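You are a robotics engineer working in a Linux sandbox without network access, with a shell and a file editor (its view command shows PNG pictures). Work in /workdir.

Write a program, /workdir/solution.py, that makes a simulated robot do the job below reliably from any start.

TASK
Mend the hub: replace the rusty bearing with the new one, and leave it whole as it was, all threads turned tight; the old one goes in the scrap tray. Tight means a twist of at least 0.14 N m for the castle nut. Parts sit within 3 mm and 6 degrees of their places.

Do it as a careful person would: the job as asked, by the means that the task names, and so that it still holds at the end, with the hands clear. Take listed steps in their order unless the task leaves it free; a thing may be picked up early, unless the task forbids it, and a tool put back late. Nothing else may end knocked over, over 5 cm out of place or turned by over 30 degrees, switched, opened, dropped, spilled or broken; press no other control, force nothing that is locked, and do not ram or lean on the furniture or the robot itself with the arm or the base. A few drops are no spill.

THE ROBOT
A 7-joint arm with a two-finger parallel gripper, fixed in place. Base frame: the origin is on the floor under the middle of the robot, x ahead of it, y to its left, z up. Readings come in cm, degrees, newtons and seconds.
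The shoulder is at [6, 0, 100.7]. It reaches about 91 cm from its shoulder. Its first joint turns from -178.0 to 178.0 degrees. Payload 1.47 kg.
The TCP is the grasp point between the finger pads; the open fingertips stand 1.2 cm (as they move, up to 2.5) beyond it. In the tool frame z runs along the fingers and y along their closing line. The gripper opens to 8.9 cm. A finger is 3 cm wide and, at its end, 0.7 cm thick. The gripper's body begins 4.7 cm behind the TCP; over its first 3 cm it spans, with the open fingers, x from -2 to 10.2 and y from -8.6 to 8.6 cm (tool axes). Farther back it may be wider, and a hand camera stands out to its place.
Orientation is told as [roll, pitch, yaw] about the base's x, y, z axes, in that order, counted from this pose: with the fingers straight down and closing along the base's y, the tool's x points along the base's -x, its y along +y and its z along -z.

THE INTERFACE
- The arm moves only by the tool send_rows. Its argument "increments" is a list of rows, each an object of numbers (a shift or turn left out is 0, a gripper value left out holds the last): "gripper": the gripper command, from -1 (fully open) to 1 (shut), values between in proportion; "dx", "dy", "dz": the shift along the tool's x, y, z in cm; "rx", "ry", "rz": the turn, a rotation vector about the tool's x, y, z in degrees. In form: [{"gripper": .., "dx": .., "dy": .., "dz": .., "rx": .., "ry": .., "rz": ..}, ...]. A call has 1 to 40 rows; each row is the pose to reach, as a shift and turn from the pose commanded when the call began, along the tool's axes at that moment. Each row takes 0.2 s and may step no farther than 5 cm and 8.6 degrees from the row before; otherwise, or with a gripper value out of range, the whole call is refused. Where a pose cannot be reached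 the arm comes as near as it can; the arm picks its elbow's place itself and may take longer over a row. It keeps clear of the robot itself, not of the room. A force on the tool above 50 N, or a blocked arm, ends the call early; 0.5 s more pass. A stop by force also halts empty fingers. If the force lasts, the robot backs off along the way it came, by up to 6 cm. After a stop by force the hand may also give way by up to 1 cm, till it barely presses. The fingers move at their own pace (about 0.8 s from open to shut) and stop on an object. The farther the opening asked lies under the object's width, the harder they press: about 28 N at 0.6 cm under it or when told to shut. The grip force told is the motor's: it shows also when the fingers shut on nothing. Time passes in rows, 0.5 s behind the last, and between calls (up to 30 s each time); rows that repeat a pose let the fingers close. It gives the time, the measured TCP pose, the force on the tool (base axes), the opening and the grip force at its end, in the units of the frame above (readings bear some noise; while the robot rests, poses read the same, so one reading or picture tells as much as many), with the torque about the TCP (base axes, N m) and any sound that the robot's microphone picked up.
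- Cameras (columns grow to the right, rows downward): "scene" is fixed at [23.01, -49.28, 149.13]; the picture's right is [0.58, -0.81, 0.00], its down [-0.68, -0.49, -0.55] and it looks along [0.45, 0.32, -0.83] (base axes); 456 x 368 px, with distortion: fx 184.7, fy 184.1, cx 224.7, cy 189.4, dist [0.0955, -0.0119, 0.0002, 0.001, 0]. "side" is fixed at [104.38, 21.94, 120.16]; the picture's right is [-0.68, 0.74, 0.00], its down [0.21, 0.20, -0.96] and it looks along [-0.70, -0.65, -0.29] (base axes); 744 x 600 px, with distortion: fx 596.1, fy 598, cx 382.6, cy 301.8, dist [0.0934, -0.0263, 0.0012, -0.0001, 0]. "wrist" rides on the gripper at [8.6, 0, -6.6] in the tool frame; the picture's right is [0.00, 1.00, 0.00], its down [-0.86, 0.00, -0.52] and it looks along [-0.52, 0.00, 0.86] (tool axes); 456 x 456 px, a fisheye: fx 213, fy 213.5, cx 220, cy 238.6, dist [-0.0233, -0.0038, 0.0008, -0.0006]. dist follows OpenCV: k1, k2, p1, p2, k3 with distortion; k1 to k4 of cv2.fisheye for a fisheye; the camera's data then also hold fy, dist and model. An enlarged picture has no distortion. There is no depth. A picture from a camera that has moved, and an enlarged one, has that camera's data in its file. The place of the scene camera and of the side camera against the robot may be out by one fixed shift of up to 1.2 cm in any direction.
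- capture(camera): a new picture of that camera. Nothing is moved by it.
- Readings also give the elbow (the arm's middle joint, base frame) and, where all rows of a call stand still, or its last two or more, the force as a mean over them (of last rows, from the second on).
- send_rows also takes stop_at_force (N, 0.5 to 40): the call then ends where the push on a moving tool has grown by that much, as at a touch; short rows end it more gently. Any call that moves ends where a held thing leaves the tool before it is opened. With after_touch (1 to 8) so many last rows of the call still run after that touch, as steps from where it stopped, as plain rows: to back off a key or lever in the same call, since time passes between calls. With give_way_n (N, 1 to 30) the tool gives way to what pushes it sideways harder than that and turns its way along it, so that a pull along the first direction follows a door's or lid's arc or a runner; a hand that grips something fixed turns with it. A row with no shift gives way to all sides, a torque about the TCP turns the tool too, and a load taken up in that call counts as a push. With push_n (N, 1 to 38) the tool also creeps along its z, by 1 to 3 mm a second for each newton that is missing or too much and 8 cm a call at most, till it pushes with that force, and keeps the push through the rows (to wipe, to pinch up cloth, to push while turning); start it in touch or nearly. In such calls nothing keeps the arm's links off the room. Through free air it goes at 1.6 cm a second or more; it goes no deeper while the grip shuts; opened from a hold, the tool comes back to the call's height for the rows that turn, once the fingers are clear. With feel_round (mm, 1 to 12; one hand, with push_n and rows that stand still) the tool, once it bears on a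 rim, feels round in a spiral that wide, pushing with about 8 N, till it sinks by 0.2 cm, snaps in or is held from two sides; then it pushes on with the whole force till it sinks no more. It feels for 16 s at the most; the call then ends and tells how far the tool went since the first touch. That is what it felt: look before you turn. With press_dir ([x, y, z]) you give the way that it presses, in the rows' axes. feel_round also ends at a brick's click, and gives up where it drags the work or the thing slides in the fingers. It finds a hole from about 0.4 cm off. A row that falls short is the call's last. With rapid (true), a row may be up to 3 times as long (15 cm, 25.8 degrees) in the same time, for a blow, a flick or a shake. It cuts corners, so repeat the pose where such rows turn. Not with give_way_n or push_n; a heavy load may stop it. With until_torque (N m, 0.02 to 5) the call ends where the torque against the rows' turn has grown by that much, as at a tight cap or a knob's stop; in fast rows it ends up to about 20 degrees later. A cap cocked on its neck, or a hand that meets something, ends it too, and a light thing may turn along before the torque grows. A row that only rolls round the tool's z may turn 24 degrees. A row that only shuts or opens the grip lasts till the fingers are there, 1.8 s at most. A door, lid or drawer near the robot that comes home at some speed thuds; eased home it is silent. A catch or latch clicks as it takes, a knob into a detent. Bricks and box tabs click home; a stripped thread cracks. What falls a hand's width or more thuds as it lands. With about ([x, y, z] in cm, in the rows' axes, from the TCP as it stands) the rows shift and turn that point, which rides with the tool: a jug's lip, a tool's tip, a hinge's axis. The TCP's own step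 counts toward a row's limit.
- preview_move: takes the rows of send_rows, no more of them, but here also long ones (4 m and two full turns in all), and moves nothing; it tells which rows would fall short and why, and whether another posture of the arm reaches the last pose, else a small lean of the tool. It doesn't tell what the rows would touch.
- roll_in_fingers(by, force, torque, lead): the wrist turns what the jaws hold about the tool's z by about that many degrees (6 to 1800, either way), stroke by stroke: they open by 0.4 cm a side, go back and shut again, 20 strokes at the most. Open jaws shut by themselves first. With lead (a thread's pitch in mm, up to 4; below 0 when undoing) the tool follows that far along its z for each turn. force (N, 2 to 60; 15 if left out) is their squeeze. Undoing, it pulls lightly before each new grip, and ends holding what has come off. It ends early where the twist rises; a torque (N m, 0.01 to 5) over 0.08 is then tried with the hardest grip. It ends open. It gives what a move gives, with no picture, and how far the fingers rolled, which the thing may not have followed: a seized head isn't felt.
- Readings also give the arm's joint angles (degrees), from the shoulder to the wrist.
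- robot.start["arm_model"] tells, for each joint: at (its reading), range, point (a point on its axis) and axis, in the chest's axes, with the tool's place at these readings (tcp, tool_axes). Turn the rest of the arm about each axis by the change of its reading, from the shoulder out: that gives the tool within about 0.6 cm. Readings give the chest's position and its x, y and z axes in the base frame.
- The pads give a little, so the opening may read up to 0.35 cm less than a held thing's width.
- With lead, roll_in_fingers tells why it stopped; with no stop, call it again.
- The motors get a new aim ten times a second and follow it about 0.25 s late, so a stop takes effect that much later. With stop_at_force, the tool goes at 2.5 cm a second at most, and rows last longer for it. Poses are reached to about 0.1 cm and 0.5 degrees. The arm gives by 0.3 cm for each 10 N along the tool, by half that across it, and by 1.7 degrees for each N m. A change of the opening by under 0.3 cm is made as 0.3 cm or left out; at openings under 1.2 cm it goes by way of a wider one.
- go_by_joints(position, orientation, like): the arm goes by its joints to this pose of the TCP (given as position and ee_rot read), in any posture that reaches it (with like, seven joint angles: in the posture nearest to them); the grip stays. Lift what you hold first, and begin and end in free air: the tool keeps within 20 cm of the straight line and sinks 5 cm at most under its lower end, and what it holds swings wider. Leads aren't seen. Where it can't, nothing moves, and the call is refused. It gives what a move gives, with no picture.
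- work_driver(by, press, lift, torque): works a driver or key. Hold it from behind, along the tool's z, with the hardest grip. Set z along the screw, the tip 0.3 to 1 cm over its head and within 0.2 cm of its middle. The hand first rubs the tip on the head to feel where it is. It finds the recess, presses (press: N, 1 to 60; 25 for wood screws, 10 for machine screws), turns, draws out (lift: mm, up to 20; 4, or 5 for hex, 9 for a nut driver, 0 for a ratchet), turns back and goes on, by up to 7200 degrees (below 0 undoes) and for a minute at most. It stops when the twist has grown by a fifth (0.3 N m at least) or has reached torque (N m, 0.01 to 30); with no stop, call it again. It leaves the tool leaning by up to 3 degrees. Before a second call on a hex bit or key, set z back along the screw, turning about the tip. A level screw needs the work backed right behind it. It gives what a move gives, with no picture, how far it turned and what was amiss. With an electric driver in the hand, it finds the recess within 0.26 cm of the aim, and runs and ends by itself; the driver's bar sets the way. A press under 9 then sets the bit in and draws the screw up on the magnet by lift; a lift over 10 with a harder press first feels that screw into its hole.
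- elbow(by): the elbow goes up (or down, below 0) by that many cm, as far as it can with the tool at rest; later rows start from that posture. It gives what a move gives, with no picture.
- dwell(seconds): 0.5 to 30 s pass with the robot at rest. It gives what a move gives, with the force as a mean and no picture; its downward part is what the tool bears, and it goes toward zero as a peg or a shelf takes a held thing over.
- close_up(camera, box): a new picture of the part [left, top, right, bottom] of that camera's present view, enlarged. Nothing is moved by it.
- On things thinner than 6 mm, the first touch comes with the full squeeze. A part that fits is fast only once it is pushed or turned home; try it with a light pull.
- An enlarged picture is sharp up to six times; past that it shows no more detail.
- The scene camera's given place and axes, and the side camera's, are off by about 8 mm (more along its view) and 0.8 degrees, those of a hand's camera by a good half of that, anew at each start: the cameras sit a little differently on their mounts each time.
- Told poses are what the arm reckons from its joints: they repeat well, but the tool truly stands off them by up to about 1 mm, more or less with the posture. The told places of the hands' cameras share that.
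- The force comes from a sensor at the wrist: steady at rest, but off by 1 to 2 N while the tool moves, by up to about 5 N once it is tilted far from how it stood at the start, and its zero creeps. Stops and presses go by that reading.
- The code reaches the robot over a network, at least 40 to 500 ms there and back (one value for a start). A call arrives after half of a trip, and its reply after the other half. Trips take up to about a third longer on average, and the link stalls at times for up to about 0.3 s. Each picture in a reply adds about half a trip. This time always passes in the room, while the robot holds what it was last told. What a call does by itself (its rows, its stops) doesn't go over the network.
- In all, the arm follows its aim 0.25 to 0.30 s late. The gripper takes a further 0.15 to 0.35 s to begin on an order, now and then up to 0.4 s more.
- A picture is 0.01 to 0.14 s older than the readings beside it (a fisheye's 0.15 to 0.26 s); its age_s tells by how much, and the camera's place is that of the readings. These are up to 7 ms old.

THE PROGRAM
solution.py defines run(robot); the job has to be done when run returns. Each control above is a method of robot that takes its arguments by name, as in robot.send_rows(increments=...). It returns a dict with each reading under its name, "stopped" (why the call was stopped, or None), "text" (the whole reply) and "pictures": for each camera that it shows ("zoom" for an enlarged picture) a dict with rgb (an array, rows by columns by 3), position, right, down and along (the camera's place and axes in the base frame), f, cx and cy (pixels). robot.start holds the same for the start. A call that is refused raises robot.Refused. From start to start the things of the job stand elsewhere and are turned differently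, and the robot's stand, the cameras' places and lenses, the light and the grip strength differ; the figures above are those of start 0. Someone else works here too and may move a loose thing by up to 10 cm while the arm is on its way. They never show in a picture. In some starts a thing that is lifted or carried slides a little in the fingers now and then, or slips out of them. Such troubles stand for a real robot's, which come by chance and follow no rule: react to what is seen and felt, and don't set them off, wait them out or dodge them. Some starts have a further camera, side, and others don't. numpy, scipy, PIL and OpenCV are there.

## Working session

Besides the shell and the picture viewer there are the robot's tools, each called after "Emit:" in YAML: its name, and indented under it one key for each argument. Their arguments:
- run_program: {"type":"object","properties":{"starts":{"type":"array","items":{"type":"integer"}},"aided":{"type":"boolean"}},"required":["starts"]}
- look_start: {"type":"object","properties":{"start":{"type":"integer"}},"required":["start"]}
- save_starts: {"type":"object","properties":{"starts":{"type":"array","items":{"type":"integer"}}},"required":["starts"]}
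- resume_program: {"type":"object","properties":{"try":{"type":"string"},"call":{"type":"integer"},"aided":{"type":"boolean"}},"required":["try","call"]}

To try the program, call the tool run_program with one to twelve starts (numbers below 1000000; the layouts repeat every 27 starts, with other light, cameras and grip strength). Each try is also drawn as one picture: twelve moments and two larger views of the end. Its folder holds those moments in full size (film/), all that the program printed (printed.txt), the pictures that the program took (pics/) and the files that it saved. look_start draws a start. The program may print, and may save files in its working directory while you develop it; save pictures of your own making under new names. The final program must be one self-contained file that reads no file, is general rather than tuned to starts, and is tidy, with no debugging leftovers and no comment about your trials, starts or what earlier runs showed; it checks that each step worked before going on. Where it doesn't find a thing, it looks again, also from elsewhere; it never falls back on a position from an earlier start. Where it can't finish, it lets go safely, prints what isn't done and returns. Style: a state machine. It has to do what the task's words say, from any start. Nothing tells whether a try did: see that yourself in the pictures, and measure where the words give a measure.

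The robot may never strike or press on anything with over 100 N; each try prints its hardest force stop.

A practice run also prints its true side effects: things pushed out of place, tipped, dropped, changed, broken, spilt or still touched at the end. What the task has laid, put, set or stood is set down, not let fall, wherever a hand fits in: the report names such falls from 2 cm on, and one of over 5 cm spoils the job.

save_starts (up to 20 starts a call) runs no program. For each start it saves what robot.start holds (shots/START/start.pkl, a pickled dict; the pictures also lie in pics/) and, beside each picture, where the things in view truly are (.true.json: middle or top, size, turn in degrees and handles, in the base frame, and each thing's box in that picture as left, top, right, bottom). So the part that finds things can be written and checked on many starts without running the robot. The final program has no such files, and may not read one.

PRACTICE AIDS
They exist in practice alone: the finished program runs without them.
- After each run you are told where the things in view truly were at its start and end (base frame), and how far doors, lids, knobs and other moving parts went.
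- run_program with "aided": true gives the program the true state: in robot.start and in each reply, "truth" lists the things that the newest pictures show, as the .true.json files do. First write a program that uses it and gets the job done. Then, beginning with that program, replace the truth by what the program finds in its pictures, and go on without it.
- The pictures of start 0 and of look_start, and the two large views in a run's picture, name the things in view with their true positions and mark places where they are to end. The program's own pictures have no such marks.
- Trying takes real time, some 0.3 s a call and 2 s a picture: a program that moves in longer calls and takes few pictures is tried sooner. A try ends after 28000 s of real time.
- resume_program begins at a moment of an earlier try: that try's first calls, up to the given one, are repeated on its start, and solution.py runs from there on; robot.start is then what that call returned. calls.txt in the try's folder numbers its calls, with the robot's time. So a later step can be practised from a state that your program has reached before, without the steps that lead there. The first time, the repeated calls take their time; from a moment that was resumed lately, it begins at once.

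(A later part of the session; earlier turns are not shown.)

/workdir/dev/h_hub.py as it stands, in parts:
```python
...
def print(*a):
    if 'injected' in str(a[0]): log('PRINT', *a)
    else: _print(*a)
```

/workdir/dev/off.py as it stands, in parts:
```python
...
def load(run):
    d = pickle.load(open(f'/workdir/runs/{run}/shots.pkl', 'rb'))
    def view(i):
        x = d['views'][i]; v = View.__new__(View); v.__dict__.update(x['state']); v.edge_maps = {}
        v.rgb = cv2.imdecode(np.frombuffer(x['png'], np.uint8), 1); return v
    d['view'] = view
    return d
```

```bash
cd /workdir; cat src/h_job.py; cat dev/tail.py dev/h_drops.py dev/h_hub.py dev/lg.sh dev/pr.sh dev/show.py dev/off.py dev/ed.py
```

```text
# --------------------------------------------------------------------- job

ATTEMPTS = 5
NUT_TORQUE = 0.25       # N m; the task asks for at least 0.14
NUT_REST = 12.4         # height at which the nut meets its thread
CAP_PUSH = 25.0


class Job:
    """The state machine. A state checks its own work and names the next; after a trouble it runs again."""

    STEPS = {'find_hub': 'finding the hub',
             'map_bench': 'finding the tray and the new bearing',
             'take_cap_off': 'taking the dust cap off',
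             'take_nut_off': 'unscrewing the castle nut',
             'take_hub_off': 'lifting the hub off',
             'scrap_old_bearing': 'laying the rusty bearing in the scrap tray',
             'seat_new_bearing': 'seating the new bearing',
             'put_hub_on': 'putting the hub back',
             'complete_stack': 'putting the outer bearing and the washers back',
             'start_nut': 'putting the castle nut back',
             'tighten_nut': 'tightening the castle nut',
             'press_cap_on': 'pressing the dust cap on',
             'stand_clear': 'the last look'}

    def __init__(self, robot):
        self.robot = robot
        self.arm = Arm(robot)
        self.site = Site(self.arm)
        self.hands = Hands(self.arm, self.site)

    def run(self):
        state, failures = 'find_hub', collections.Counter()
        while state != 'done':
            try:
                state = getattr(self, state)()
            except (Trouble, self.robot.Refused) as trouble:
                print(f'Trouble with {self.STEPS[state]}: {trouble}')
                failures[state] += 1
                self.recover(trouble)
                if failures[state] == ATTEMPTS:
                    steps = list(self.STEPS.values())
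                    print('Not done: ' + '; '.join(steps[steps.index(self.STEPS[state]):-1]))
                    return
        print('The hub is mended.')

    def recover(self, trouble):
        if isinstance(trouble, Slipped):
            self.hands.lose()
        if self.site.bench:
            try:
                self.hands.let_go()
                self.site.go_home()
            except (Trouble, self.robot.Refused) as further:
                print(f'Trouble with getting clear: {further}')

    def put_aside(self, part):
        self.hands.fetch(part, None)
        self.hands.park()
        if part.pose is None:
            raise Trouble(f'the {part.name} is not where it was set down')

    def put_on(self, part, tilt=0.0):
        """Lay a loose part on its seat, unless it has found its way there already."""
        site, hands = self.site, self.hands
        if part.pose is None:
            site.search(part)
        if not site.seated(part):
            site.see_axis(tilt)
            hands.fetch(part, tilt)
            hands.mount(site.bench.foot, part.seat)
            pose = hands.release()
            if tilt:
                site.go_home()
            site.look_from_above(part, site.seat_pose(part, pose.yaw))
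        if not site.seated(part):
            raise Trouble(f'the {part.name} is not on its seat')

    def find_hub(self):
        self.site.find_hub()
        self.site.calibrate()
        return 'map_bench'

    def map_bench(self):
        site = self.site
        site.survey(keep=True)
        if site.bench.tray is None:
            site.survey(FURTHER_POSES, keep=True)
        if site.bench.tray is None:
            raise Trouble('the scrap tray was not found')
        site.comb(site.new_bearing)
        site.first_views = list(site.views)
        return 'take_cap_off'

    def take_cap_off(self):
        self.put_aside(self.site.cap)
        return 'take_nut_off'

    def take_nut_off(self):
        self.put_aside(self.site.nut)
        return 'take_hub_off'

    def take_hub_off(self):
        site = self.site
        self.put_aside(site.hub)
        site.note(site.old_bearing, site.seat_pose(site.old_bearing))
        return 'scrap_old_bearing'

    def scrap_old_bearing(self):
        site, hands, old = self.site, self.hands, self.site.old_bearing
        if old.pose is None:
            site.search(old)
        site.see_tray_again()
        if not site.bench.in_tray(old.pose.origin):
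            hands.fetch(old, None)
            hands.set_down([site.bench.tray.point([along, 0, TRAY_FLOOR]) for along in (0, 1.5, -1.5)])
            site.see_tray_again()
        if old.pose is None or not site.bench.in_tray(old.pose.origin):
            raise Trouble(f'the {old.name} is not seen in the tray')
        return 'seat_new_bearing'

    def seat_new_bearing(self):
        self.put_on(self.site.new_bearing, FOOT_TILT)
        return 'put_hub_on'

    def put_hub_on(self):
        self.put_on(self.site.hub)
        return 'complete_stack'

    def complete_stack(self):
        """The outer bearing and the washers ride on with the hub; one that fell off is put back by itself."""
        site = self.site
        for part in (site.washer, site.lock_washer):
            if part.pose is None:
                site.look_from_above(part, site.seat_pose(part))
        if not site.seated(site.washer):
            for part in filter(site.on_spindle, (site.lock_washer, site.washer)):
                self.put_aside(part)
            self.put_on(site.outer_bearing)
            self.put_on(site.washer)
        self.put_on(site.lock_washer)
        return 'start_nut'

    def start_nut(self):
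        site, hands, nut = self.site, self.hands, self.site.nut
        if nut.pose is None:
            site.search(nut)
        if not site.on_spindle(nut):
            site.see_axis()
            hands.fetch(nut)
            hands.mount(site.bench.foot, NUT_REST)
            self.arm.roll(by=360, force=20, torque=NUT_TORQUE, lead=THREAD_PITCH, calls=1)
            nut.pose = hands.release()
        return 'tighten_nut'

    def tighten_nut(self):
        site, arm, nut = self.site, self.arm, self.site.nut
        if not site.look_from_above(nut, site.seat_pose(nut).moved(np.r_[0.4 * UP, 0, 0, 0])):
            return 'start_nut'
        self.hands.straddle(nut)
        reason = arm.roll(by=1800, force=20, torque=NUT_TORQUE, lead=THREAD_PITCH)
        arm.move(self.hands.hover(arm.position), step=2.0)
        site.look_from_above(nut, site.seat_pose(nut))
        if 'rose to the torque' not in reason or not site.seated(nut):
            raise Trouble(f'the {nut.name} is not tight on its seat: {reason}')
        return 'press_cap_on'

    def press_cap_on(self):
        site, arm, hands, cap = self.site, self.arm, self.hands, self.site.cap
        site.see_axis()
        axis = site.hub.pose.origin if site.look(site.hub, site.seat_pose(site.hub, site.heading)) else site.bench.foot
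        hands.fetch(cap)
        hands.mount(axis, cap.seat)
        arm.move(arm.position - 2 * UP, step=0.1, guard=CAP_PUSH)
        clicked = 'snap' in arm.reply['text']
        hands.release()
        site.look_from_above(cap, site.seat_pose(cap))
        if not (clicked and site.seated(cap)):
            raise Trouble(f'the {cap.name} has not clicked home')
        return 'stand_clear'

    def stand_clear(self):
        self.site.go_home()
        return 'done'


def run(robot):
    Job(robot).run()


# ================= development only
import re, time, pickle, builtins, traceback
DEV = dict(drop=None, save=True)
#OPTIONS
LOG = open('log.txt', 'w')
def log(*a): builtins.print(*a, file=LOG, flush=True)
def print(*a):
    log('PRINT', *a); builtins.print(*a)
np.set_printoptions(precision=2, suppress=True, linewidth=200)
TRUTH, SHOTS, J = {}, [], [None]
TN = {id(CAP): ['dust cap'], id(NUT): ['castle nut'], id(HUB): ['flanged hub body'], id(BEARING): ['rusty bearing', 'new bearing'],
      id(WASHER): ['spindle washer'], id(LOCK_WASHER): ['toothed lock washer'], id(OUTER_BEARING): ['outer bearing']}
SN = {id(CAP): 'cap', id(NUT): 'nut', id(HUB): 'hub', id(BEARING): 'brg', id(WASHER): 'washer', id(LOCK_WASHER): 'lock', id(OUTER_BEARING): 'outer', id(SPINDLE): 'spindle'}
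def short(r):
    t = r['text'].replace('\n', ' | ')
    t = re.sub(r'\| (chest position|chest axes|elbow|joints allow|picture)[^|]*', '', t)
    t = re.sub(r"the force on the tool changed by as much as was asked[^|]*", 'TOUCH', t)
    for a, b in (('position:', 'p'), ('ee_rot:', 'r'), ('wrist_force:', 'F'), ('wrist_torque:', 'T'), ('grip_width:', 'w'), ('finger_force:', 'ff'), ('mean force:', 'mF'), ('joint angles:', 'j'), (', ', ','), (' | ', ' ')): t = t.replace(a, b)
    return t
class Spy:
    def __init__(s, robot): s.r = robot; s.start = robot.start; s.Refused = robot.Refused; s.take(robot.start)
    def take(s, r):
        for t in r.get('truth') or []: TRUTH[t['name']] = t
    def __getattr__(s, name):
        def call(**kw):
            try: r = getattr(s.r, name)(**kw)
            except s.Refused as e:
                log('  REFUSED', name, e); raise
            s.take(r)
            if name == 'preview_move':
                if 'fall short' in r['text']: log('  preview:', r['text'][:160].replace('\n', ' '))
            elif name not in ('capture', 'close_up', 'dwell'):
                log('  ' + name[:4], len(kw.get('increments', [])), kw.get('stop_at_force', ''), short(r), ('miss %s' % (np.array(r['position']) - J[0].arm.position - J[0].arm.axes @ [kw['increments'][-1][k] for k in ('dx', 'dy', 'dz')]) if name == 'send_rows' and not r['stopped'] else ''))
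            return r
        return call
def err(shape, pose):
    c = pose.point(shape.height / 2 * UP)
    ts = [TRUTH[n] for n in TN.get(id(shape), []) if n in TRUTH]
    if not ts: return ''
    t = min(ts, key=lambda t: np.linalg.norm(c - t['centre']))
    return 'err %s true tilt %s yaw %s' % (c - t['centre'], t['tilt'], t['yaw'])
_fit = fit
_best = best_of
def best_of(poses):
    p = _best(poses); note_fit('best', *p.dev, p); return p
def fit(views, shape, pose, freedoms, others=(), rounds=4):
    p = _fit(views, shape, pose, freedoms, others, rounds)
    who = traceback.extract_stack(limit=2)[0].name
    p.dev = (views, shape, pose, others)
    if who != '<genexpr>': note_fit(who, *p.dev, p)
    return p
def note_fit(who, views, shape, pose, others, p):
    log('    fit', who, SN[id(shape)], 's %.3f' % p.score, p.origin, 'moved', p.origin - pose.origin, 'tilt %.0f yaw %.0f' % (p.tilt, p.yaw), err(shape, p), '#%d' % getattr(views[0], 'n', -1))
    for v in views: v.fits = getattr(v, 'fits', []) + [(shape, p, others)]
def wrap_view(name):
    f = getattr(Arm, name)
    def g(self, *a):
        [o.edge_maps.clear() for o in SHOTS[-8:]]; v = f(self, *a); v.n = len(SHOTS); v.tag = STATE[0]; v.truth = dict(TRUTH); SHOTS.append(v); return v
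    setattr(Arm, name, g)
STATE = ['start']
wrap_view('close_view'); wrap_view('wide_view')
def trace(cls, name):
    f = getattr(cls, name)
    def g(self, *a, **k):
        if cls is Job and name in Job.STEPS: STATE[0] = name
        show = lambda x: x.name if isinstance(x, Part) else ('Pose%s' % x.origin if isinstance(x, Pose) else ('[%d]' % len(x) if isinstance(x, list) else ('' if callable(x) else str(x)[:60])))
        log('STATE' if cls is Job else ' >', name, *map(show, a), 't', J[0].arm.reply['t'] if J[0] else '')
        r = f(self, *a, **k)
        if name in ('choose_way', 'choose_place', 'descend', 'see_tray', 'likely_places', 'examine'): log(' <', name, r if name != 'likely_places' else np.array(r[:6]).round(1).tolist())
        if name == 'see_tray' and r: log('   tray', self.bench.tray.origin, self.bench.tray.yaw, TRUTH.get('scrap'))
        if name in ('calibrate', 'see_axis'): log('   foot', self.bench.foot, 'heading', self.heading, 'mount', self.arm.mount_error)
        return r
    setattr(cls, name, g)
for n in list(Job.STEPS) + ['recover']: trace(Job, n)
for n in 'calibrate survey see_tray see_axis search examine likely_places go_home look_from_above'.split(): trace(Site, n)
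for n in 'choose_way straddle pick lift descend release choose_place mount let_go'.split(): trace(Hands, n)
#HOOKS
def dump(job):
    ims = []
    for v in SHOTS:
        im = v.rgb.copy(); fits = getattr(v, 'fits', [])
        s = 300 / im.shape[0]; im = cv2.resize(im, None, fx=s, fy=s, interpolation=cv2.INTER_AREA)
        for sh in {id(f[0]) for f in fits}:
            shape, p, o = max((f for f in fits if id(f[0]) == sh), key=lambda f: f[1].score)
            for u, w in (v.project(visible_edges(v, shape, p, o)[0]) + 0.5) * s - 0.5: cv2.circle(im, (int(u * 16), int(w * 16)), 10, (255, 0, 255), -1, cv2.LINE_AA, 4)
        cv2.putText(im, '%d %s %s' % (v.n, v.tag, '%.2f' % max(f[1].score for f in fits) if fits else ''), (3, 13), 0, 0.42, (0, 255, 255), 1)
        ims.append(cv2.imencode('.jpg', im[:, :, ::-1])[1].tobytes())
    data = dict(ims=ims)
    if job.site.bench: data.update(heights=job.site.bench.heights(job.site.placed()), foot=job.site.bench.foot, heading=job.site.heading, bench_rgb=job.site.bench_rgb)
    if DEV['save']:
        data['views'] = [dict(png=cv2.imencode('.jpg', v.rgb, [cv2.IMWRITE_JPEG_QUALITY, 97, cv2.IMWRITE_JPEG_SAMPLING_FACTOR, cv2.IMWRITE_JPEG_SAMPLING_FACTOR_444])[1].tobytes(), tag=v.tag, truth=v.truth,
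                              fits=[(SN[id(sh)], p.origin, p.axes, p.score) for sh, p, o in getattr(v, 'fits', [])],
                              state={k: x for k, x in v.__dict__.items() if k not in ('rgb', 'lab', 'edge_maps', 'fits', 'truth')}) for v in SHOTS]
    pickle.dump(data, open('shots.pkl', 'wb'))
def run(robot):
    t0 = time.process_time()
    job = J[0] = Job(Spy(robot))
    try: job.run()
    except Exception:
        log(traceback.format_exc()); builtins.print(traceback.format_exc()[-600:])
    import resource; log('END rss', resource.getrusage(0).ru_maxrss // 1024, 't', job.arm.reply['t'], 'cpu', round(time.process_time() - t0), 'views', len(SHOTS))
    dump(job)
ATTEMPTS = 12
RATE = dict(cap=0.05, nut=0.05, brg=0.04)
MAXDROP = dict(cap=2, nut=2, brg=4)
#RATES
RNG = [None]; NDROP = collections.Counter()
_send = Arm.send
def send(self, steps, guard=None):
    job = J[0]
    if RNG[0] is None: RNG[0] = np.random.default_rng(int(self.first_view.rgb.sum()))
    part = job and job.hands.held
    if part and self.held_width:
        k = SN[id(part.shape)]
        dist = np.linalg.norm(steps[-1][0]); high = part.lowest(job.hands.held_pose()) - job.site.bench.z
        if NDROP[k] < MAXDROP.get(k, 0) and RNG[0].random() < 1 - math.exp(-RATE.get(k, 0) * dist * 0.6):
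            n = RNG[0].integers(len(steps)) + 1
            NDROP[k] += 1
            rows = [self.row(*s) for s in steps[:min(n + 2, 36)]]
            g = 1 - 2 * (self.held_width + 0.7) / FULL_OPENING
            for r in rows[n - 1:]: r['gripper'] = g
            rows += [rows[-1]] * 4
            self.note(self.robot.send_rows(increments=rows), resync=True)
            self.opening = self.held_width + 0.7
            p = job.hands.held_pose()
            self.note(self.robot.dwell(seconds=3)); self.robot.capture(camera='scene')
            t = min((TRUTH[n] for n in TN[id(part.shape)] if n in TRUTH and (k != 'brg' or n == part.name)), key=lambda t: 0, default={})
            print('DROP', part.name, 'from h %.1f r %.1f' % (part.lowest(p) - job.site.bench.z, apart(p.origin, job.site.bench.foot)), 'went', np.array(t.get('centre', [0, 0, 0])) - at_height(p.origin, job.site.bench.z), 'tilt', t.get('tilt'), 't', self.reply['t'])
            raise Slipped('injected')
    return _send(self, steps, guard)
Arm.send = send
_print = print
def print(*a):
    if 'injected' in str(a[0]): log('PRINT', *a)
    else: _print(*a)
ATTEMPTS = 12
RATE = dict(cap=0.05, nut=0.05, brg=0.04)
MAXDROP = dict(cap=2, nut=2, brg=4)
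RATE = dict(hub=0.0); MAXDROP = dict(hub=1)
def want(job, part, steps):
    return part is job.site.hub and job.hands.held_pose().tilt < 10 and len(steps) > 14 and np.linalg.norm(steps[-1][0][:2]) > 10
RNG = [None]; NDROP = collections.Counter()
_send = Arm.send
def send(self, steps, guard=None):
    job = J[0]
    if RNG[0] is None: RNG[0] = np.random.default_rng(int(self.first_view.rgb.sum()))
    part = job and job.hands.held
    if part and self.held_width:
        k = SN[id(part.shape)]
        dist = np.linalg.norm(steps[-1][0]); high = part.lowest(job.hands.held_pose()) - job.site.bench.z
        if NDROP[k] < MAXDROP.get(k, 0) and want(job, part, steps):
            n = RNG[0].integers(2, 11)
            NDROP[k] += 1
            rows = [self.row(*s) for s in steps[:min(n + 2, 36)]]
            g = 1 - 2 * (self.held_width + 0.7) / FULL_OPENING
            for r in rows[n - 1:]: r['gripper'] = g
            rows += [rows[-1]] * 4
            self.note(self.robot.send_rows(increments=rows), resync=True)
            self.opening = self.held_width + 0.7
            p = job.hands.held_pose()
            self.note(self.robot.dwell(seconds=3)); self.robot.capture(camera='scene')
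            t = min((TRUTH[n] for n in TN[id(part.shape)] if n in TRUTH and (k != 'brg' or n == part.name)), key=lambda t: 0, default={})
            print('DROP', part.name, 'from h %.1f r %.1f' % (part.lowest(p) - job.site.bench.z, apart(p.origin, job.site.bench.foot)), 'went', np.array(t.get('centre', [0, 0, 0])) - at_height(p.origin, job.site.bench.z), 'tilt', t.get('tilt'), 't', self.reply['t'])
            raise Slipped('injected')
    return _send(self, steps, guard)
Arm.send = send
_print = print
def print(*a):
    if 'injected' in str(a[0]): log('PRINT', *a)
    else: _print(*a)
#!/bin/bash
# lg.sh run from-regex to-regex [exclude]
awk -v a="$2" -v b="$3" '$0~a{p=1} p{print} p&&$0~b&&!($0~a){exit}' /workdir/runs/$1/log.txt | grep -Ev "${4:-^  send}" | sed -E 's/true tilt/tt/; s/np.float64//g; s/([0-9]\.[0-9]{3})[0-9]+/\1/g; s/ j \[[^]]*\]//; s/ +/ /g' | cut -c1-${W:-170}
#!/bin/bash
# pr.sh run k before after [exclude]: lines round the k-th PRINT
n=$(grep -n PRINT /workdir/runs/$1/log.txt | sed -n "$2p" | cut -d: -f1)
a=$((n-$3)); [ $a -lt 1 ] && a=1
sed -n "$a,$((n+$4))p" /workdir/runs/$1/log.txt | grep -Ev "${5:-xxxx}" | sed -E 's/true tilt/tt/; s/np.float64//g; s/([0-9]\.[0-9]{2})[0-9]+/\1/g; s/ mF \[[^]]*\]//; s/ T \[[^]]*\]//; s/ miss.*//; s/ ff [0-9.]*//; s/\(1 is at the shoulder\)//; s/ +/ /g' | ( [ -n "$J" ] && sed -E 's/ F \[[^]]*\]//' || sed -E 's/ j \[[^]]*\]//' ) | cut -c1-${W:-170} | uniq
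import sys,pickle,cv2,numpy as np
# show.py run list-of-numbers|a-b|map
d=pickle.load(open(f'/workdir/runs/{sys.argv[1]}/shots.pkl','rb'))
ims=[]
for a in sys.argv[2:]:
    if a=='map':
        h=d['heights']; ims.append(cv2.resize(cv2.applyColorMap(np.clip(h[::-1,::-1]*18+(h[::-1,::-1]>0)*20,0,255).astype(np.uint8),cv2.COLORMAP_TURBO),(300,300),interpolation=cv2.INTER_NEAREST)); continue
    r=range(int(a.split('-')[0]),int(a.split('-')[-1])+1)
    ims+=[cv2.resize(cv2.imdecode(np.frombuffer(d['ims'][i],np.uint8),1),(300,300)) for i in r if i<len(d['ims'])]
n=min(5,len(ims))
while len(ims)%n: ims.append(np.zeros_like(ims[0]))
cv2.imwrite('/workdir/pics/s.png',np.vstack([np.hstack(ims[i:i+n]) for i in range(0,len(ims),n)]))
import pickle, sys, glob
for f in sorted(glob.glob('/workdir/src/*.py')): exec(open(f).read())
SH = dict(cap=CAP, nut=NUT, hub=HUB, brg=BEARING, washer=WASHER, lock=LOCK_WASHER, outer=OUTER_BEARING, spindle=SPINDLE)
TN = dict(cap=['dust cap'], nut=['castle nut'], hub=['flanged hub body'], brg=['rusty bearing', 'new bearing'], washer=['spindle washer'], lock=['toothed lock washer'], outer=['outer bearing'])
np.set_printoptions(precision=2, suppress=True, linewidth=200)
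def load(run):
    d = pickle.load(open(f'/workdir/runs/{run}/shots.pkl', 'rb'))
    def view(i):
        x = d['views'][i]; v = View.__new__(View); v.__dict__.update(x['state']); v.edge_maps = {}
        v.rgb = cv2.imdecode(np.frombuffer(x['png'], np.uint8), 1); return v
    d['view'] = view
    return d
def ed(name, *pairs):
    import glob
    p = name if name.startswith('/') else glob.glob(f'/workdir/src/{name}*')[0]
    s = open(p).read()
    for a, b in zip(pairs[::2], pairs[1::2]):
        if isinstance(a, tuple):
            i = s.index(a[0]); j = s.index(a[1], i) if a[1] else len(s); s = s[:i] + b + s[j:]
        else:
            assert s.count(a) == 1, (s.count(a), a)
            s = s.replace(a, b)
    open(p, 'w').write(s)
```

```bash
cd /workdir; ls runs | tail -8; grep -n PRINT runs/035_start24/log.txt | cut -c1-160 | head; W=200 dev/pr.sh 035_start24 3 22 1
```

```text
034_start34
035_start0
035_start1
035_start14
035_start21
035_start24
035_start3
035_start5
208:PRINT DROP hub from h 14.5 r 5.8 went [-12.61  26.03   3.36] tilt 2 t 421.5
209:PRINT Trouble with lifting the hub off: injected
1063:PRINT Trouble with putting the outer bearing and the washers back: the fingers did not close on the toothed washer
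1092:PRINT Trouble with putting the outer bearing and the washers back: the fingers did not close on the toothed washer
1118:PRINT Trouble with putting the outer bearing and the washers back: the fingers did not close on the toothed washer
1145:PRINT Trouble with putting the outer bearing and the washers back: the fingers did not close on the toothed washer
1174:PRINT Trouble with putting the outer bearing and the washers back: the fingers did not close on the toothed washer
1201:PRINT Trouble with putting the outer bearing and the washers back: the fingers did not close on the toothed washer
1230:PRINT Trouble with putting the outer bearing and the washers back: the fingers did not close on the toothed washer
1258:PRINT Trouble with putting the outer bearing and the washers back: the fingers did not close on the toothed washer
 < examine True
 > see_axis 0.0 t 1436.2
 > go_home t 1436.2
 send 2 t: 1438.8 p [48.26,-4.84,92.05] r [-0.1,0.2,-145.2] F [-0.5,-0.8,-0.6] w 5.14 
 send 10 t: 1441.5 p [40.86,-19.63,108.04] r [0.1,0.1,-145.2] F [-0.2,-0.9,-0.9] w 5.14 
 go_b 0 t: 1444.0 p [40.87,-19.6,108.0] r [-0.1,19.9,134.8] F [-0.7,-0.1,-0.3] w 5.14 
 send 9 t: 1446.5 p [52.45,-31.36,92.07] r [0.1,0.3,134.9] F [-0.4,-0.7,-1.3] w 5.14 
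 fit see_axis spindle s 0.57 [ 58.49 -37.39 74.04] moved [ 0.01 -0.01 0. ] tilt 0 yaw 0 #148
 foot [ 58.49 -37.38 74.04] heading -45.19 mount [-1.12 -0.08 0.75 0.18 0.41 0.08]
 > pick toothed washer 0.0 t 1447.8
 > straddle toothed washer 0.0 t 1447.8
 > choose_way toothed washer 0.0 t 1447.8
 < choose_way Way(heading=(307.82), tilt=0.0, spare=0.6)
 send 11 t: 1451.4 p [46.44,-5.94,92.06] r [0.1,0.2,127.9] F [-0.4,-1.1,-0.5] w 3.63 
 send 19 7 t: 1455.9 p [46.44,-5.95,83.14] r [0.1,0.2,127.9] F [-0.4,-1.1,-0.5] w 3.63 
 fit best lock s 0.62 [46.39 -5.79 74.03] moved [-0.03 0.09 0. ] tilt 0 yaw 8 err [-0.11 0.01 0.03] tt 0 yaw 4.0 #149
 send 2 t: 1458.8 p [46.34,-5.88,83.16] r [0.1,0.2,127.9] F [-0.7,-1.2,-0.9] w 3.63 
 send 4 t: 1460.3 p [46.41,-5.8,83.15] r [0.1,0.2,127.9] F [-0.6,-1.1,-0.8] w 3.63 
 send 14 4 t: 1463.9 p [46.43,-5.79,77.15] r [0.2,0.2,127.9] F [-0.3,-0.6,-0.8] w 3.63 
 send 8 3 t: 1466.2 p [46.47,-5.79,76.4] r [0.1,0.2,127.9] F [-0.5,-1.0,-0.3] w 3.63 stopped in row 8: TOUCH 
 send 2 t: 1467.3 p [46.46,-5.79,76.4] r [0.1,0.2,127.9] F [-0.6,-1.0,-0.4] w 3.63 
 send 3 t: 1469.2 p [46.54,-5.82,76.64] r [0.0,0.3,127.9] F [-1.0,-1.3,4.1] w 2.29 
PRINT Trouble with putting the outer bearing and the washers back: the fingers did not close on the toothed washer
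STATE recover the fingers did not close on the toothed washer t 1469.2
```

```bash
cd /workdir; grep -n PRINT runs/035_start3/log.txt | cut -c1-160 | head -5; W=200 dev/pr.sh 035_start3 3 20 1
```

```text
211:PRINT DROP hub from h 14.5 r 3.8 went [-7.82 15.83  3.81] tilt 132 t 419.3
212:PRINT Trouble with lifting the hub off: injected
284:PRINT Trouble with lifting the hub off: the fingers did not close on the hub
311:PRINT Trouble with lifting the hub off: the fingers did not close on the hub
333:PRINT Trouble with lifting the hub off: the fingers did not close on the hub
 fit examine hub s 0.34 [ 49.03 -23.06 80.12] moved [-0. -0. 0.] tilt 132 yaw 87 err [-0.11 -0.18 0.05] tt 132 yaw 176.0 #43
 fit examine hub s 0.13 [ 49.67 -23.53 81.4 ] moved [0. 0. 0.] tilt 158 yaw 38 err [-0.34 1.1 0.48] tt 132 yaw 176.0 #43
 fit examine hub s 0.10 [ 48.85 -24.72 80.52] moved [-0.2 -0.35 0.09] tilt 163 yaw -134 err [-1.03 0.26 -0.49] tt 132 yaw 176.0 #43
 fit best hub s 0.34 [ 49.03 -23.06 80.12] moved [-0. -0. 0.] tilt 132 yaw 87 err [-0.11 -0.18 0.05] tt 132 yaw 176.0 #43
 < examine True
 > choose_way hub 0.0 t 471.1
 < choose_way Way(heading=-93.23, tilt=(-12.0), spare=1.6)
 send 27 t: 496.4 p [49.12,-22.94,92.04] r [-0.4,-11.9,87.3] F [0.1,-0.9,0.9] w 7.96 
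 send 9 7 t: 498.9 p [49.16,-22.95,88.44] r [-0.4,-11.9,87.3] F [0.3,-1.1,1.1] w 7.96 
 fit fit_turned hub s 0.39 [ 49.04 -22.95 80.12] moved [0.01 0.11 0. ] tilt 132 yaw 87 err [-0.11 -0.07 0.05] tt 132 yaw 176.0 #45
 send 2 t: 501.3 p [49.13,-22.8,88.44] r [-0.4,-11.9,86.8] F [0.2,-0.9,0.9] w 7.96 
 send 4 t: 502.8 p [49.07,-22.91,88.45] r [0.0,-12.2,86.7] F [0.0,-0.7,0.8] w 7.96 
 send 4 t: 504.2 p [48.99,-22.81,88.45] r [0.3,-11.8,86.1] F [0.3,-0.7,0.9] w 7.96 
 send 4 t: 505.7 p [49.14,-22.81,88.54] r [0.0,-12.2,86.7] F [-0.2,-0.6,1.0] w 7.96 
 send 14 4 t: 509.1 p [49.14,-22.83,82.52] r [0.0,-12.2,86.7] F [0.1,-0.8,1.2] w 7.96 
 send 8 3 t: 511.3 p [49.1,-22.87,81.49] r [0.0,-12.2,86.7] F [0.0,-0.8,1.1] w 7.96 
 send 4 t: 512.8 p [49.04,-22.79,81.5] r [-0.5,-11.9,86.3] F [0.0,-0.8,1.1] w 7.96 
 send 4 t: 514.2 p [49.08,-22.88,81.48] r [0.3,-11.8,86.6] F [0.2,-0.8,0.7] w 7.96 
 send 4 t: 515.7 p [48.98,-22.8,81.47] r [0.0,-12.2,86.2] F [0.1,-0.7,1.0] w 7.96 
 send 3 t: 517.5 p [48.99,-22.8,81.47] r [0.0,-12.2,86.2] F [0.2,-0.6,0.9] w 5.55 
PRINT Trouble with lifting the hub off: the fingers did not close on the hub
STATE recover the fingers did not close on the hub t 517.5
```

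```bash
cd /workdir; W=200 dev/pr.sh 035_start24 4 9 1;  W=200 dev/pr.sh 035_start24 5 9 1; grep -n "toothed" runs/033_start16/log.txt | head; grep -n "send 3 " runs/033_start16/log.txt | cut -c1-150| tail -20
```

```text
 fit best lock s 0.63 [46.62 -5.67 74.03] moved [0.23 0.12 0. ] tilt 0 yaw 9 err [-0.08 0.03 0.03] tt 0 yaw 5.0 #151
 send 2 t: 1494.8 p [46.64,-5.71,83.14] r [-0.3,0.0,98.6] F [-0.3,-0.5,-0.6] w 3.77 
 send 4 t: 1496.3 p [46.64,-5.72,83.14] r [0.1,0.3,98.6] F [-0.5,-0.6,-0.9] w 3.77 
 send 4 t: 1497.8 p [46.6,-5.64,83.25] r [0.0,-0.1,98.6] F [-0.2,-0.8,-0.8] w 3.77 
 send 4 t: 1499.4 p [46.66,-5.69,83.14] r [0.0,-0.1,98.6] F [-0.2,-0.7,-0.3] w 3.77 
 send 13 4 t: 1502.7 p [46.62,-5.6,77.11] r [0.1,-0.1,98.7] F [-0.7,-0.7,-0.9] w 3.77 
 send 8 3 t: 1504.8 p [46.65,-5.64,76.39] r [0.1,-0.1,98.6] F [-0.4,-0.9,-0.3] w 3.77 stopped in row 7: TOUCH 
 send 2 t: 1506.0 p [46.65,-5.63,76.39] r [0.0,-0.1,98.6] F [-0.4,-0.9,-0.5] w 3.77 
 send 3 t: 1508.0 p [46.74,-5.63,76.63] r [-0.1,-0.1,98.6] F [-1.2,-1.0,4.9] w 2.26 
PRINT Trouble with putting the outer bearing and the washers back: the fingers did not close on the toothed washer
STATE recover the fingers did not close on the toothed washer t 1508.0
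 < choose_way Way(heading=(248.52), tilt=0.0, spare=0.6)
 send 15 t: 1527.1 p [46.66,-5.69,92.03] r [-0.1,0.1,68.3] F [-0.5,-1.0,-1.0] w 3.77 
 send 19 7 t: 1531.6 p [46.69,-5.71,83.21] r [-0.1,0.1,68.3] F [0.0,-0.6,-0.7] w 3.77 
 fit best lock s 0.55 [46.77 -5.66 74.03] moved [0.15 0.01 0. ] tilt 0 yaw 8 err [-0.03 0.04 0.03] tt 0 yaw 5.0 #153
 send 2 t: 1534.5 p [46.79,-5.68,83.18] r [-0.1,0.1,68.3] F [-0.3,-1.0,-0.8] w 3.77 
 send 14 4 t: 1538.0 p [46.85,-5.65,77.21] r [-0.1,0.1,68.3] F [-0.4,-0.8,-0.8] w 3.77 
 send 8 3 t: 1540.3 p [46.9,-5.69,76.36] r [-0.1,0.1,68.3] F [-0.5,-0.8,-0.3] w 3.77 stopped in row 8: TOUCH 
 send 2 t: 1541.4 p [46.89,-5.69,76.36] r [-0.1,0.1,68.3] F [-0.5,-0.9,-0.5] w 3.77 
 send 3 t: 1543.6 p [47.0,-5.7,76.63] r [-0.2,0.0,68.3] F [-0.3,-1.2,3.2] w 2.33 
PRINT Trouble with putting the outer bearing and the washers back: the fingers did not close on the toothed washer
STATE recover the fingers did not close on the toothed washer t 1543.6
568: > look_from_above toothed washer Pose[ 62.39 -40.93  85.22] t 870.6
657: > search toothed washer t 1006.6
658: > look_from_above toothed washer Pose[ 62.38 -40.95  85.52] t 1006.6
672: > likely_places toothed washer blue t 1038.7
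682: > likely_places toothed washer blue t 1055.1
684: > likely_places toothed washer thing t 1055.1
686: > examine toothed washer [ 58.4  -33.47  74.42] t 1055.1
701: > pick toothed washer 0.0 t 1075.5
702: > straddle toothed washer 0.0 t 1075.5
703: > choose_way toothed washer 0.0 t 1075.5
405:  send 3 4.0 t: 670.8 p [61.86,-40.47,83.93] r [0.2,51.8,135.3] F [0.6,-0.3,-1.3] T [0.02,0.05,-0.03] w 4.39 ff 16.8 j [-34.3,40.8,8.9,109.1,40.6,
425:  send 3  t: 690.1 p [61.65,-40.47,91.29] r [0.2,56.7,135.3] F [0.6,-0.2,-2.1] T [-0.05,-0.02,-0.04] w 4.36 ff 16.8 j [-33.0,32.2,7.6,112.5,41.7,-
448:  send 3 4.0 t: 718.7 p [61.69,-40.32,83.95] r [-0.1,57.0,134.8] F [0.5,-0.4,-1.8] T [-0.02,-0.02,-0.01] w 4.36 ff 16.6 j [-37.5,42.9,11.9,111.6,3
466:  send 3  t: 737.8 p [61.66,-40.38,80.2] r [0.0,57.2,135.4] F [0.6,-0.6,-0.5] mF [0.62,-0.49,-0.63] T [0.02,0.02,0.0] w 5.81 ff 0.1 j [-40.2,49.2,
469:  send 3  t: 741.5 p [61.73,-40.31,91.97] r [0.0,57.2,135.5] F [1.0,-0.1,-1.1] T [-0.07,0.0,-0.07] w 5.81 ff 0.1 j [-32.9,31.3,7.4,113.0,40.8,-26.
496:  send 3  t: 782.5 p [53.01,-20.1,79.23] r [0.1,0.1,135.2] F [0.7,-1.1,-0.9] mF [0.35,-0.85,-0.64] T [0.11,0.02,-0.02] w 5.48 ff 27.8 j [3.2,25.2,
530:  send 3 8.0 t: 822.5 p [62.38,-41.02,86.5] r [0.0,0.1,134.9] F [0.7,-0.3,-6.9] T [0.05,0.13,0.0] w 5.48 ff 27.5 j [-24.9,57.2,-24.2,50.4,20.8,75.
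554:  send 3  t: 848.6 p [62.35,-41.05,82.63] r [0.1,0.0,135.4] F [0.5,0.1,-1.4] mF [0.3,0.06,-2.39] T [0.0,0.11,0.0] w 6.86 ff 0.1 j [-24.3,59.1,-24.
558:  send 3  t: 852.6 p [62.36,-41.06,91.97] r [0.1,0.0,135.4] F [0.6,-0.4,-1.3] T [0.07,0.11,-0.01] w 6.86 ff 0.1 j [-27.4,57.8,-23.9,39.6,20.0,85.3
626:  send 3  t: 972.5 p [54.35,-32.65,76.52] r [0.1,0.0,-179.8] F [0.3,0.4,3.8] mF [0.54,0.01,2.25] T [0.23,0.14,0.02] w 3.8 ff 22.4 j [102.8,-53.9,-
651:  send 3  t: 998.9 p [62.45,-41.1,87.39] r [-0.2,0.4,135.0] F [0.4,-0.7,-1.0] mF [0.44,-0.56,-1.02] T [0.1,0.1,0.0] w 5.21 ff 0.0 j [124.1,-63.1,-
717:  send 3  t: 1105.3 p [58.12,-33.78,76.58] r [0.1,-0.2,-43.9] F [0.9,-1.0,2.5] mF [0.53,-0.64,2.1] T [0.0,0.13,0.0] w 3.07 ff 18.8 j [99.2,-90.8,-
738:  send 3  t: 1128.4 p [62.37,-40.94,91.14] r [0.2,0.1,135.5] F [0.3,-0.1,-1.2] T [0.03,0.09,-0.01] w 3.07 ff 18.7 j [122.5,-75.4,-90.7,38.9,-80.4,
743:  send 3  t: 1131.4 p [62.29,-41.0,91.27] r [0.1,0.2,135.5] F [0.4,0.2,-1.0] T [-0.01,0.09,-0.01] w 3.07 ff 18.2 j [122.3,-75.3,-90.6,39.2,-80.4,1
758:  send 3  t: 1147.8 p [62.25,-41.03,87.74] r [0.2,0.1,135.2] F [0.4,0.1,-0.9] mF [0.21,0.06,-0.87] T [-0.02,0.1,-0.01] w 4.46 ff 0.1 j [118.7,-78.
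784:  send 3  t: 1185.1 p [41.01,-16.99,76.77] r [-0.2,0.1,135.6] F [0.7,0.4,-1.3] mF [0.48,0.18,-1.05] T [-0.06,0.15,0.0] w 2.41 ff 21.9 j [71.0,-52.
808:  send 3  t: 1239.8 p [62.33,-41.09,89.52] r [0.4,0.4,135.4] F [0.2,-0.4,-1.0] mF [0.28,-0.11,-1.01] T [0.07,0.08,0.01] w 3.73 ff 0.1 j [121.2,-69
809:  send 3  t: 1241.2 p [62.35,-41.07,92.0] r [0.4,0.4,135.4] F [-0.1,-0.1,-0.6] T [0.04,0.02,0.0] w 3.73 ff 0.0 j [124.4,-68.9,-108.9,37.8,-63.0,95
858:  send 3  t: 1437.4 p [43.85,-54.99,77.35] r [0.1,0.0,135.1] F [0.1,-0.2,-0.3] mF [0.19,-0.12,-0.6] T [0.03,0.06,0.01] w 5.48 ff 21.3 j [90.2,-73.
887:  send 3  t: 1474.0 p [62.43,-41.14,85.82] r [-0.1,0.5,135.0] F [0.1,0.1,-0.8] mF [0.1,-0.12,-0.67] T [0.0,0.05,0.02] w 6.86 ff 0.0 j [119.1,-70.9
```

```bash
cd /workdir; python dev/show.py 035_start3 43-46; grep -c . runs/035_start3/calls.txt; python - <<'E'
import pickle
d=pickle.load(open('/workdir/runs/035_start3/shots.pkl','rb'))
print(d['views'][45]['truth'].get('flanged hub body'))
print(d['views'][3]['truth'].get('flanged hub body'))
E
```

```text
400
{'name': 'flanged hub body', 'centre': [49.0, -25.3, 77.9], 'size': [12.4, 12.4, 6.5], 'yaw': 176.0, 'tilt': 132, 'foot_top_z': [71.1, 84.7]}
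{'name': 'flanged hub body', 'centre': [58.7, -44.5, 80.6], 'size': [12.4, 12.4, 6.5], 'yaw': -135.0, 'tilt': 0, 'foot_top_z': [77.4, 83.9]}
```

View /workdir/pics/s.png

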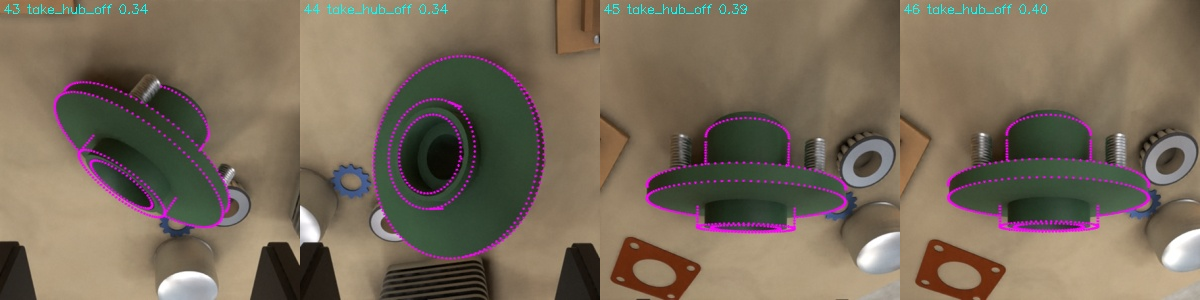

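```bash
cd /workdir; sed -n '612,630p;704,720p' runs/033_start16/log.txt | sed -E 's/ j \[[^]]*\]//; s/ T \[[^]]*\]//' | cut -c1-190; grep -n "pick spindle washer" -A16 runs/035_start24/log.txt | sed -E 's/ j \[[^]]*\]//; s/ T \[[^]]*\]//' | cut -c1-190 | tail -9
```

```text
 > straddle spindle washer 0.0 t 948.7
 > choose_way spindle washer 0.0 t 948.7
 < choose_way Way(heading=np.float64(0.1770339154093179), tilt=0.0, spare=1.6)
  send 10  t: 952.2 p [54.29,-32.63,92.01] r [-0.1,0.0,-180.0] F [0.6,-0.9,-1.6] w 5.48 ff 0.1  miss [ 0.03  0.01 -0.01]
  send 19 7 t: 956.7 p [54.26,-32.66,83.25] r [-0.1,0.0,180.0] F [0.5,-0.4,-1.0] w 5.48 ff 0.0  miss [ 0.   -0.02 -0.03]
    fit fit_turned washer s 0.636 [ 54.23 -32.6   73.87] moved [-0.02  0.04  0.  ] tilt 1 yaw 6 err [ 0.14 -0.   -0.08] true tilt 180 yaw 65.0 #95
 > choose_way spindle washer 0.0 t 958.0
 < choose_way Way(heading=np.float64(0.1770339154093179), tilt=0.0, spare=1.6)
  send 2  t: 960.0 p [54.27,-32.66,83.27] r [-0.1,0.0,180.0] F [0.5,-0.4,-0.9] w 5.48 ff 0.1  miss [ 0.03 -0.06 -0.01]
  send 4  t: 961.5 p [54.22,-32.56,83.29] r [-0.1,0.0,180.0] F [0.6,-0.6,-0.7] mF [0.76,-0.39,-0.88] w 5.48 ff 0.0  miss [-0.02  0.04  0.01]
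  send 14 4 t: 965.1 p [54.24,-32.53,77.29] r [-0.2,0.0,180.0] F [0.5,-0.3,-0.9] w 5.48 ff 0.0  miss [0.   0.07 0.01]
  send 8 3 t: 967.4 p [54.18,-32.57,76.3] r [-0.2,0.0,180.0] F [1.0,-0.8,-0.9] w 5.48 ff 0.1  miss [-0.06  0.03  0.02]
  send 4  t: 968.9 p [54.27,-32.53,76.3] r [-0.1,0.0,-179.5] F [0.7,-0.8,-0.9] mF [0.72,-0.63,-1.02] w 5.48 ff 0.0  miss [0.03 0.07 0.02]
  send 4  t: 970.5 p [54.24,-32.6,76.32] r [0.2,-0.1,-179.9] F [0.5,-0.8,-0.6] mF [0.43,-0.68,-0.48] w 5.48 ff 0.1  miss [0.   0.   0.04]
  send 3  t: 972.5 p [54.35,-32.65,76.52] r [0.1,0.0,-179.8] F [0.3,0.4,3.8] mF [0.54,0.01,2.25] w 3.8 ff 22.4  miss [ 0.11 -0.05  0.24]
 > lift t 972.5
  send 6  t: 974.4 p [54.26,-32.57,81.48] r [0.3,-0.3,-179.8] F [0.2,-0.3,-1.2] w 3.8 ff 22.0  miss [ 0.02  0.03 -0.01]
    fit check_grasp washer s 0.481 [ 54.25 -32.51  78.98] moved [-0.    0.08 -0.06] tilt 1 yaw 6 err [0.25 0.09 0.03] true tilt 180 yaw 66.0 #96
    fit check_grasp washer s 0.562 [ 54.1  -32.51  78.85] moved [-0.15 -0.01 -0.13] tilt 0 yaw 6 err [ 0.1   0.09 -0.1 ] true tilt 180 yaw 66.0 #96
 < choose_way Way(heading=np.float64(137.2508782072882), tilt=0.0, spare=1.6)
  send 37  t: 1084.3 p [58.08,-33.73,91.99] r [-0.3,0.0,-42.9] F [0.6,-0.1,-1.0] w 4.72 ff 0.0  miss [-0.04  0.03 -0.03]
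  send 19 7 t: 1088.8 p [58.1,-33.76,83.41] r [-0.3,0.0,-42.9] F [0.5,-0.2,-1.3] w 4.72 ff 0.0  miss [-0.02  0.   -0.  ]
    fit best lock s 0.452 [ 58.03 -33.8   73.97] moved [-0.1  -0.04  0.  ] tilt 0 yaw -14 err [ 0.03 -0.1  -0.03] true tilt 180 yaw 141.0 #112
 > choose_way toothed washer 0.0 t 1090.2
  preview: would fall short: row 1, 2 (row 1: joint 7 at its end (1 is at the shoulder); short by 6.2 cm and 128.0 degrees; another posture of the arm reaches the last pos
 < choose_way Way(heading=np.float64(136.12693724590483), tilt=0.0, spare=1.6)
  send 2  t: 1092.3 p [58.02,-33.81,83.42] r [-0.3,0.0,-43.9] F [0.6,-0.5,-1.2] w 4.72 ff 0.1  miss [-0.01 -0.01  0.01]
  send 14 4 t: 1095.9 p [57.98,-33.78,77.44] r [-0.3,0.0,-43.9] F [0.6,-0.2,-0.7] w 4.72 ff 0.2  miss [-0.05  0.02  0.03]
  send 8 3 t: 1098.2 p [57.99,-33.75,76.47] r [-0.3,0.0,-43.9] F [0.4,-0.6,-1.1] w 4.72 ff 0.1  miss [-0.04  0.05  0.06]
  send 4  t: 1099.8 p [58.01,-33.87,76.4] r [0.1,0.0,-43.8] F [1.6,-0.3,1.0] mF [1.27,-0.1,0.67] w 4.72 ff 0.2  miss [-0.02 -0.07 -0.01]
  send 4  t: 1101.3 p [57.98,-33.84,76.4] r [0.1,0.0,-43.9] F [1.7,-1.2,1.6] mF [1.65,-1.11,1.58] w 4.72 ff 0.1  miss [-0.05 -0.04 -0.01]
  send 4  t: 1102.8 p [58.07,-33.81,76.44] r [0.1,0.1,-43.8] F [0.1,-0.4,-0.5] mF [-0.06,-0.38,0.08] w 4.72 ff 0.1  miss [ 0.04 -0.01  0.03]
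  send 3  t: 1105.3 p [58.12,-33.78,76.58] r [0.1,-0.2,-43.9] F [0.9,-1.0,2.5] mF [0.53,-0.64,2.1] w 3.07 ff 18.8  miss [0.09 0.02 0.17]
 > lift t 1105.3
  send 7  t: 1107.4 p [58.09,-33.75,83.38] r [0.0,0.1,-43.9] F [0.7,0.3,-1.5] w 3.07 ff 19.0  miss [ 0.06  0.05 -0.11]
    fit check_grasp lock s 0.426 [ 58.01 -33.78  80.7 ] moved [-0.06 -0.06 -0.21] tilt 0 yaw -14 err [ 0.01 -0.08 -0.1 ] true tilt 180 yaw 140.0 #113
965-  send 4  t: 1323.2 p [47.87,-11.42,83.1] r [-0.1,0.3,135.0] F [0.0,-0.5,-0.6] mF [-0.21,-0.48,-0.5] w 5.55 ff 0.1  miss [-0.08  0.05 -0.09]
966-  send 4  t: 1324.7 p [47.95,-11.49,83.2] r [-0.1,-0.2,134.5] F [-0.5,-0.4,-0.7] mF [-0.49,-0.54,-0.57] w 5.55 ff 0.1  miss [ 0.   -0.02  0.01]
967-  send 13 4 t: 1328.1 p [47.96,-11.46,77.21] r [0.0,-0.2,134.4] F [-0.3,-0.6,-0.7] w 5.55 ff 0.0  miss [0.01 0.01 0.02]
968-  send 8 3 t: 1330.4 p [47.99,-11.47,76.2] r [0.0,-0.2,134.4] F [-0.3,-0.6,-1.0] w 5.55 ff 0.0  miss [0.04 0.   0.01]
969-  send 3  t: 1332.8 p [48.01,-11.44,76.36] r [0.0,-0.1,134.4] F [0.4,-1.0,2.3] mF [-0.31,-1.12,1.43] w 3.74 ff 21.5  miss [0.06 0.03 0.17]
970- > lift t 1332.8
971-  send 6  t: 1334.8 p [47.99,-11.49,81.52] r [0.0,-0.1,134.4] F [0.0,-0.6,-0.9] w 3.74 ff 21.8  miss [ 0.04 -0.02  0.07]
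972-    fit check_grasp washer s 0.588 [ 48.   -11.46  79.2 ] moved [ 0.02  0.02 -0.1 ] tilt 2 yaw 3 err [-0.01 -0.06  0.05] true tilt 0 yaw 133.0 #132
973-    fit check_grasp washer s 0.712 [ 47.9  -11.37  79.05] moved [-0.09  0.09 -0.15] tilt 2 yaw 3 err [-0.1   0.03 -0.1 ] true tilt 0 yaw 133.0 #132
```

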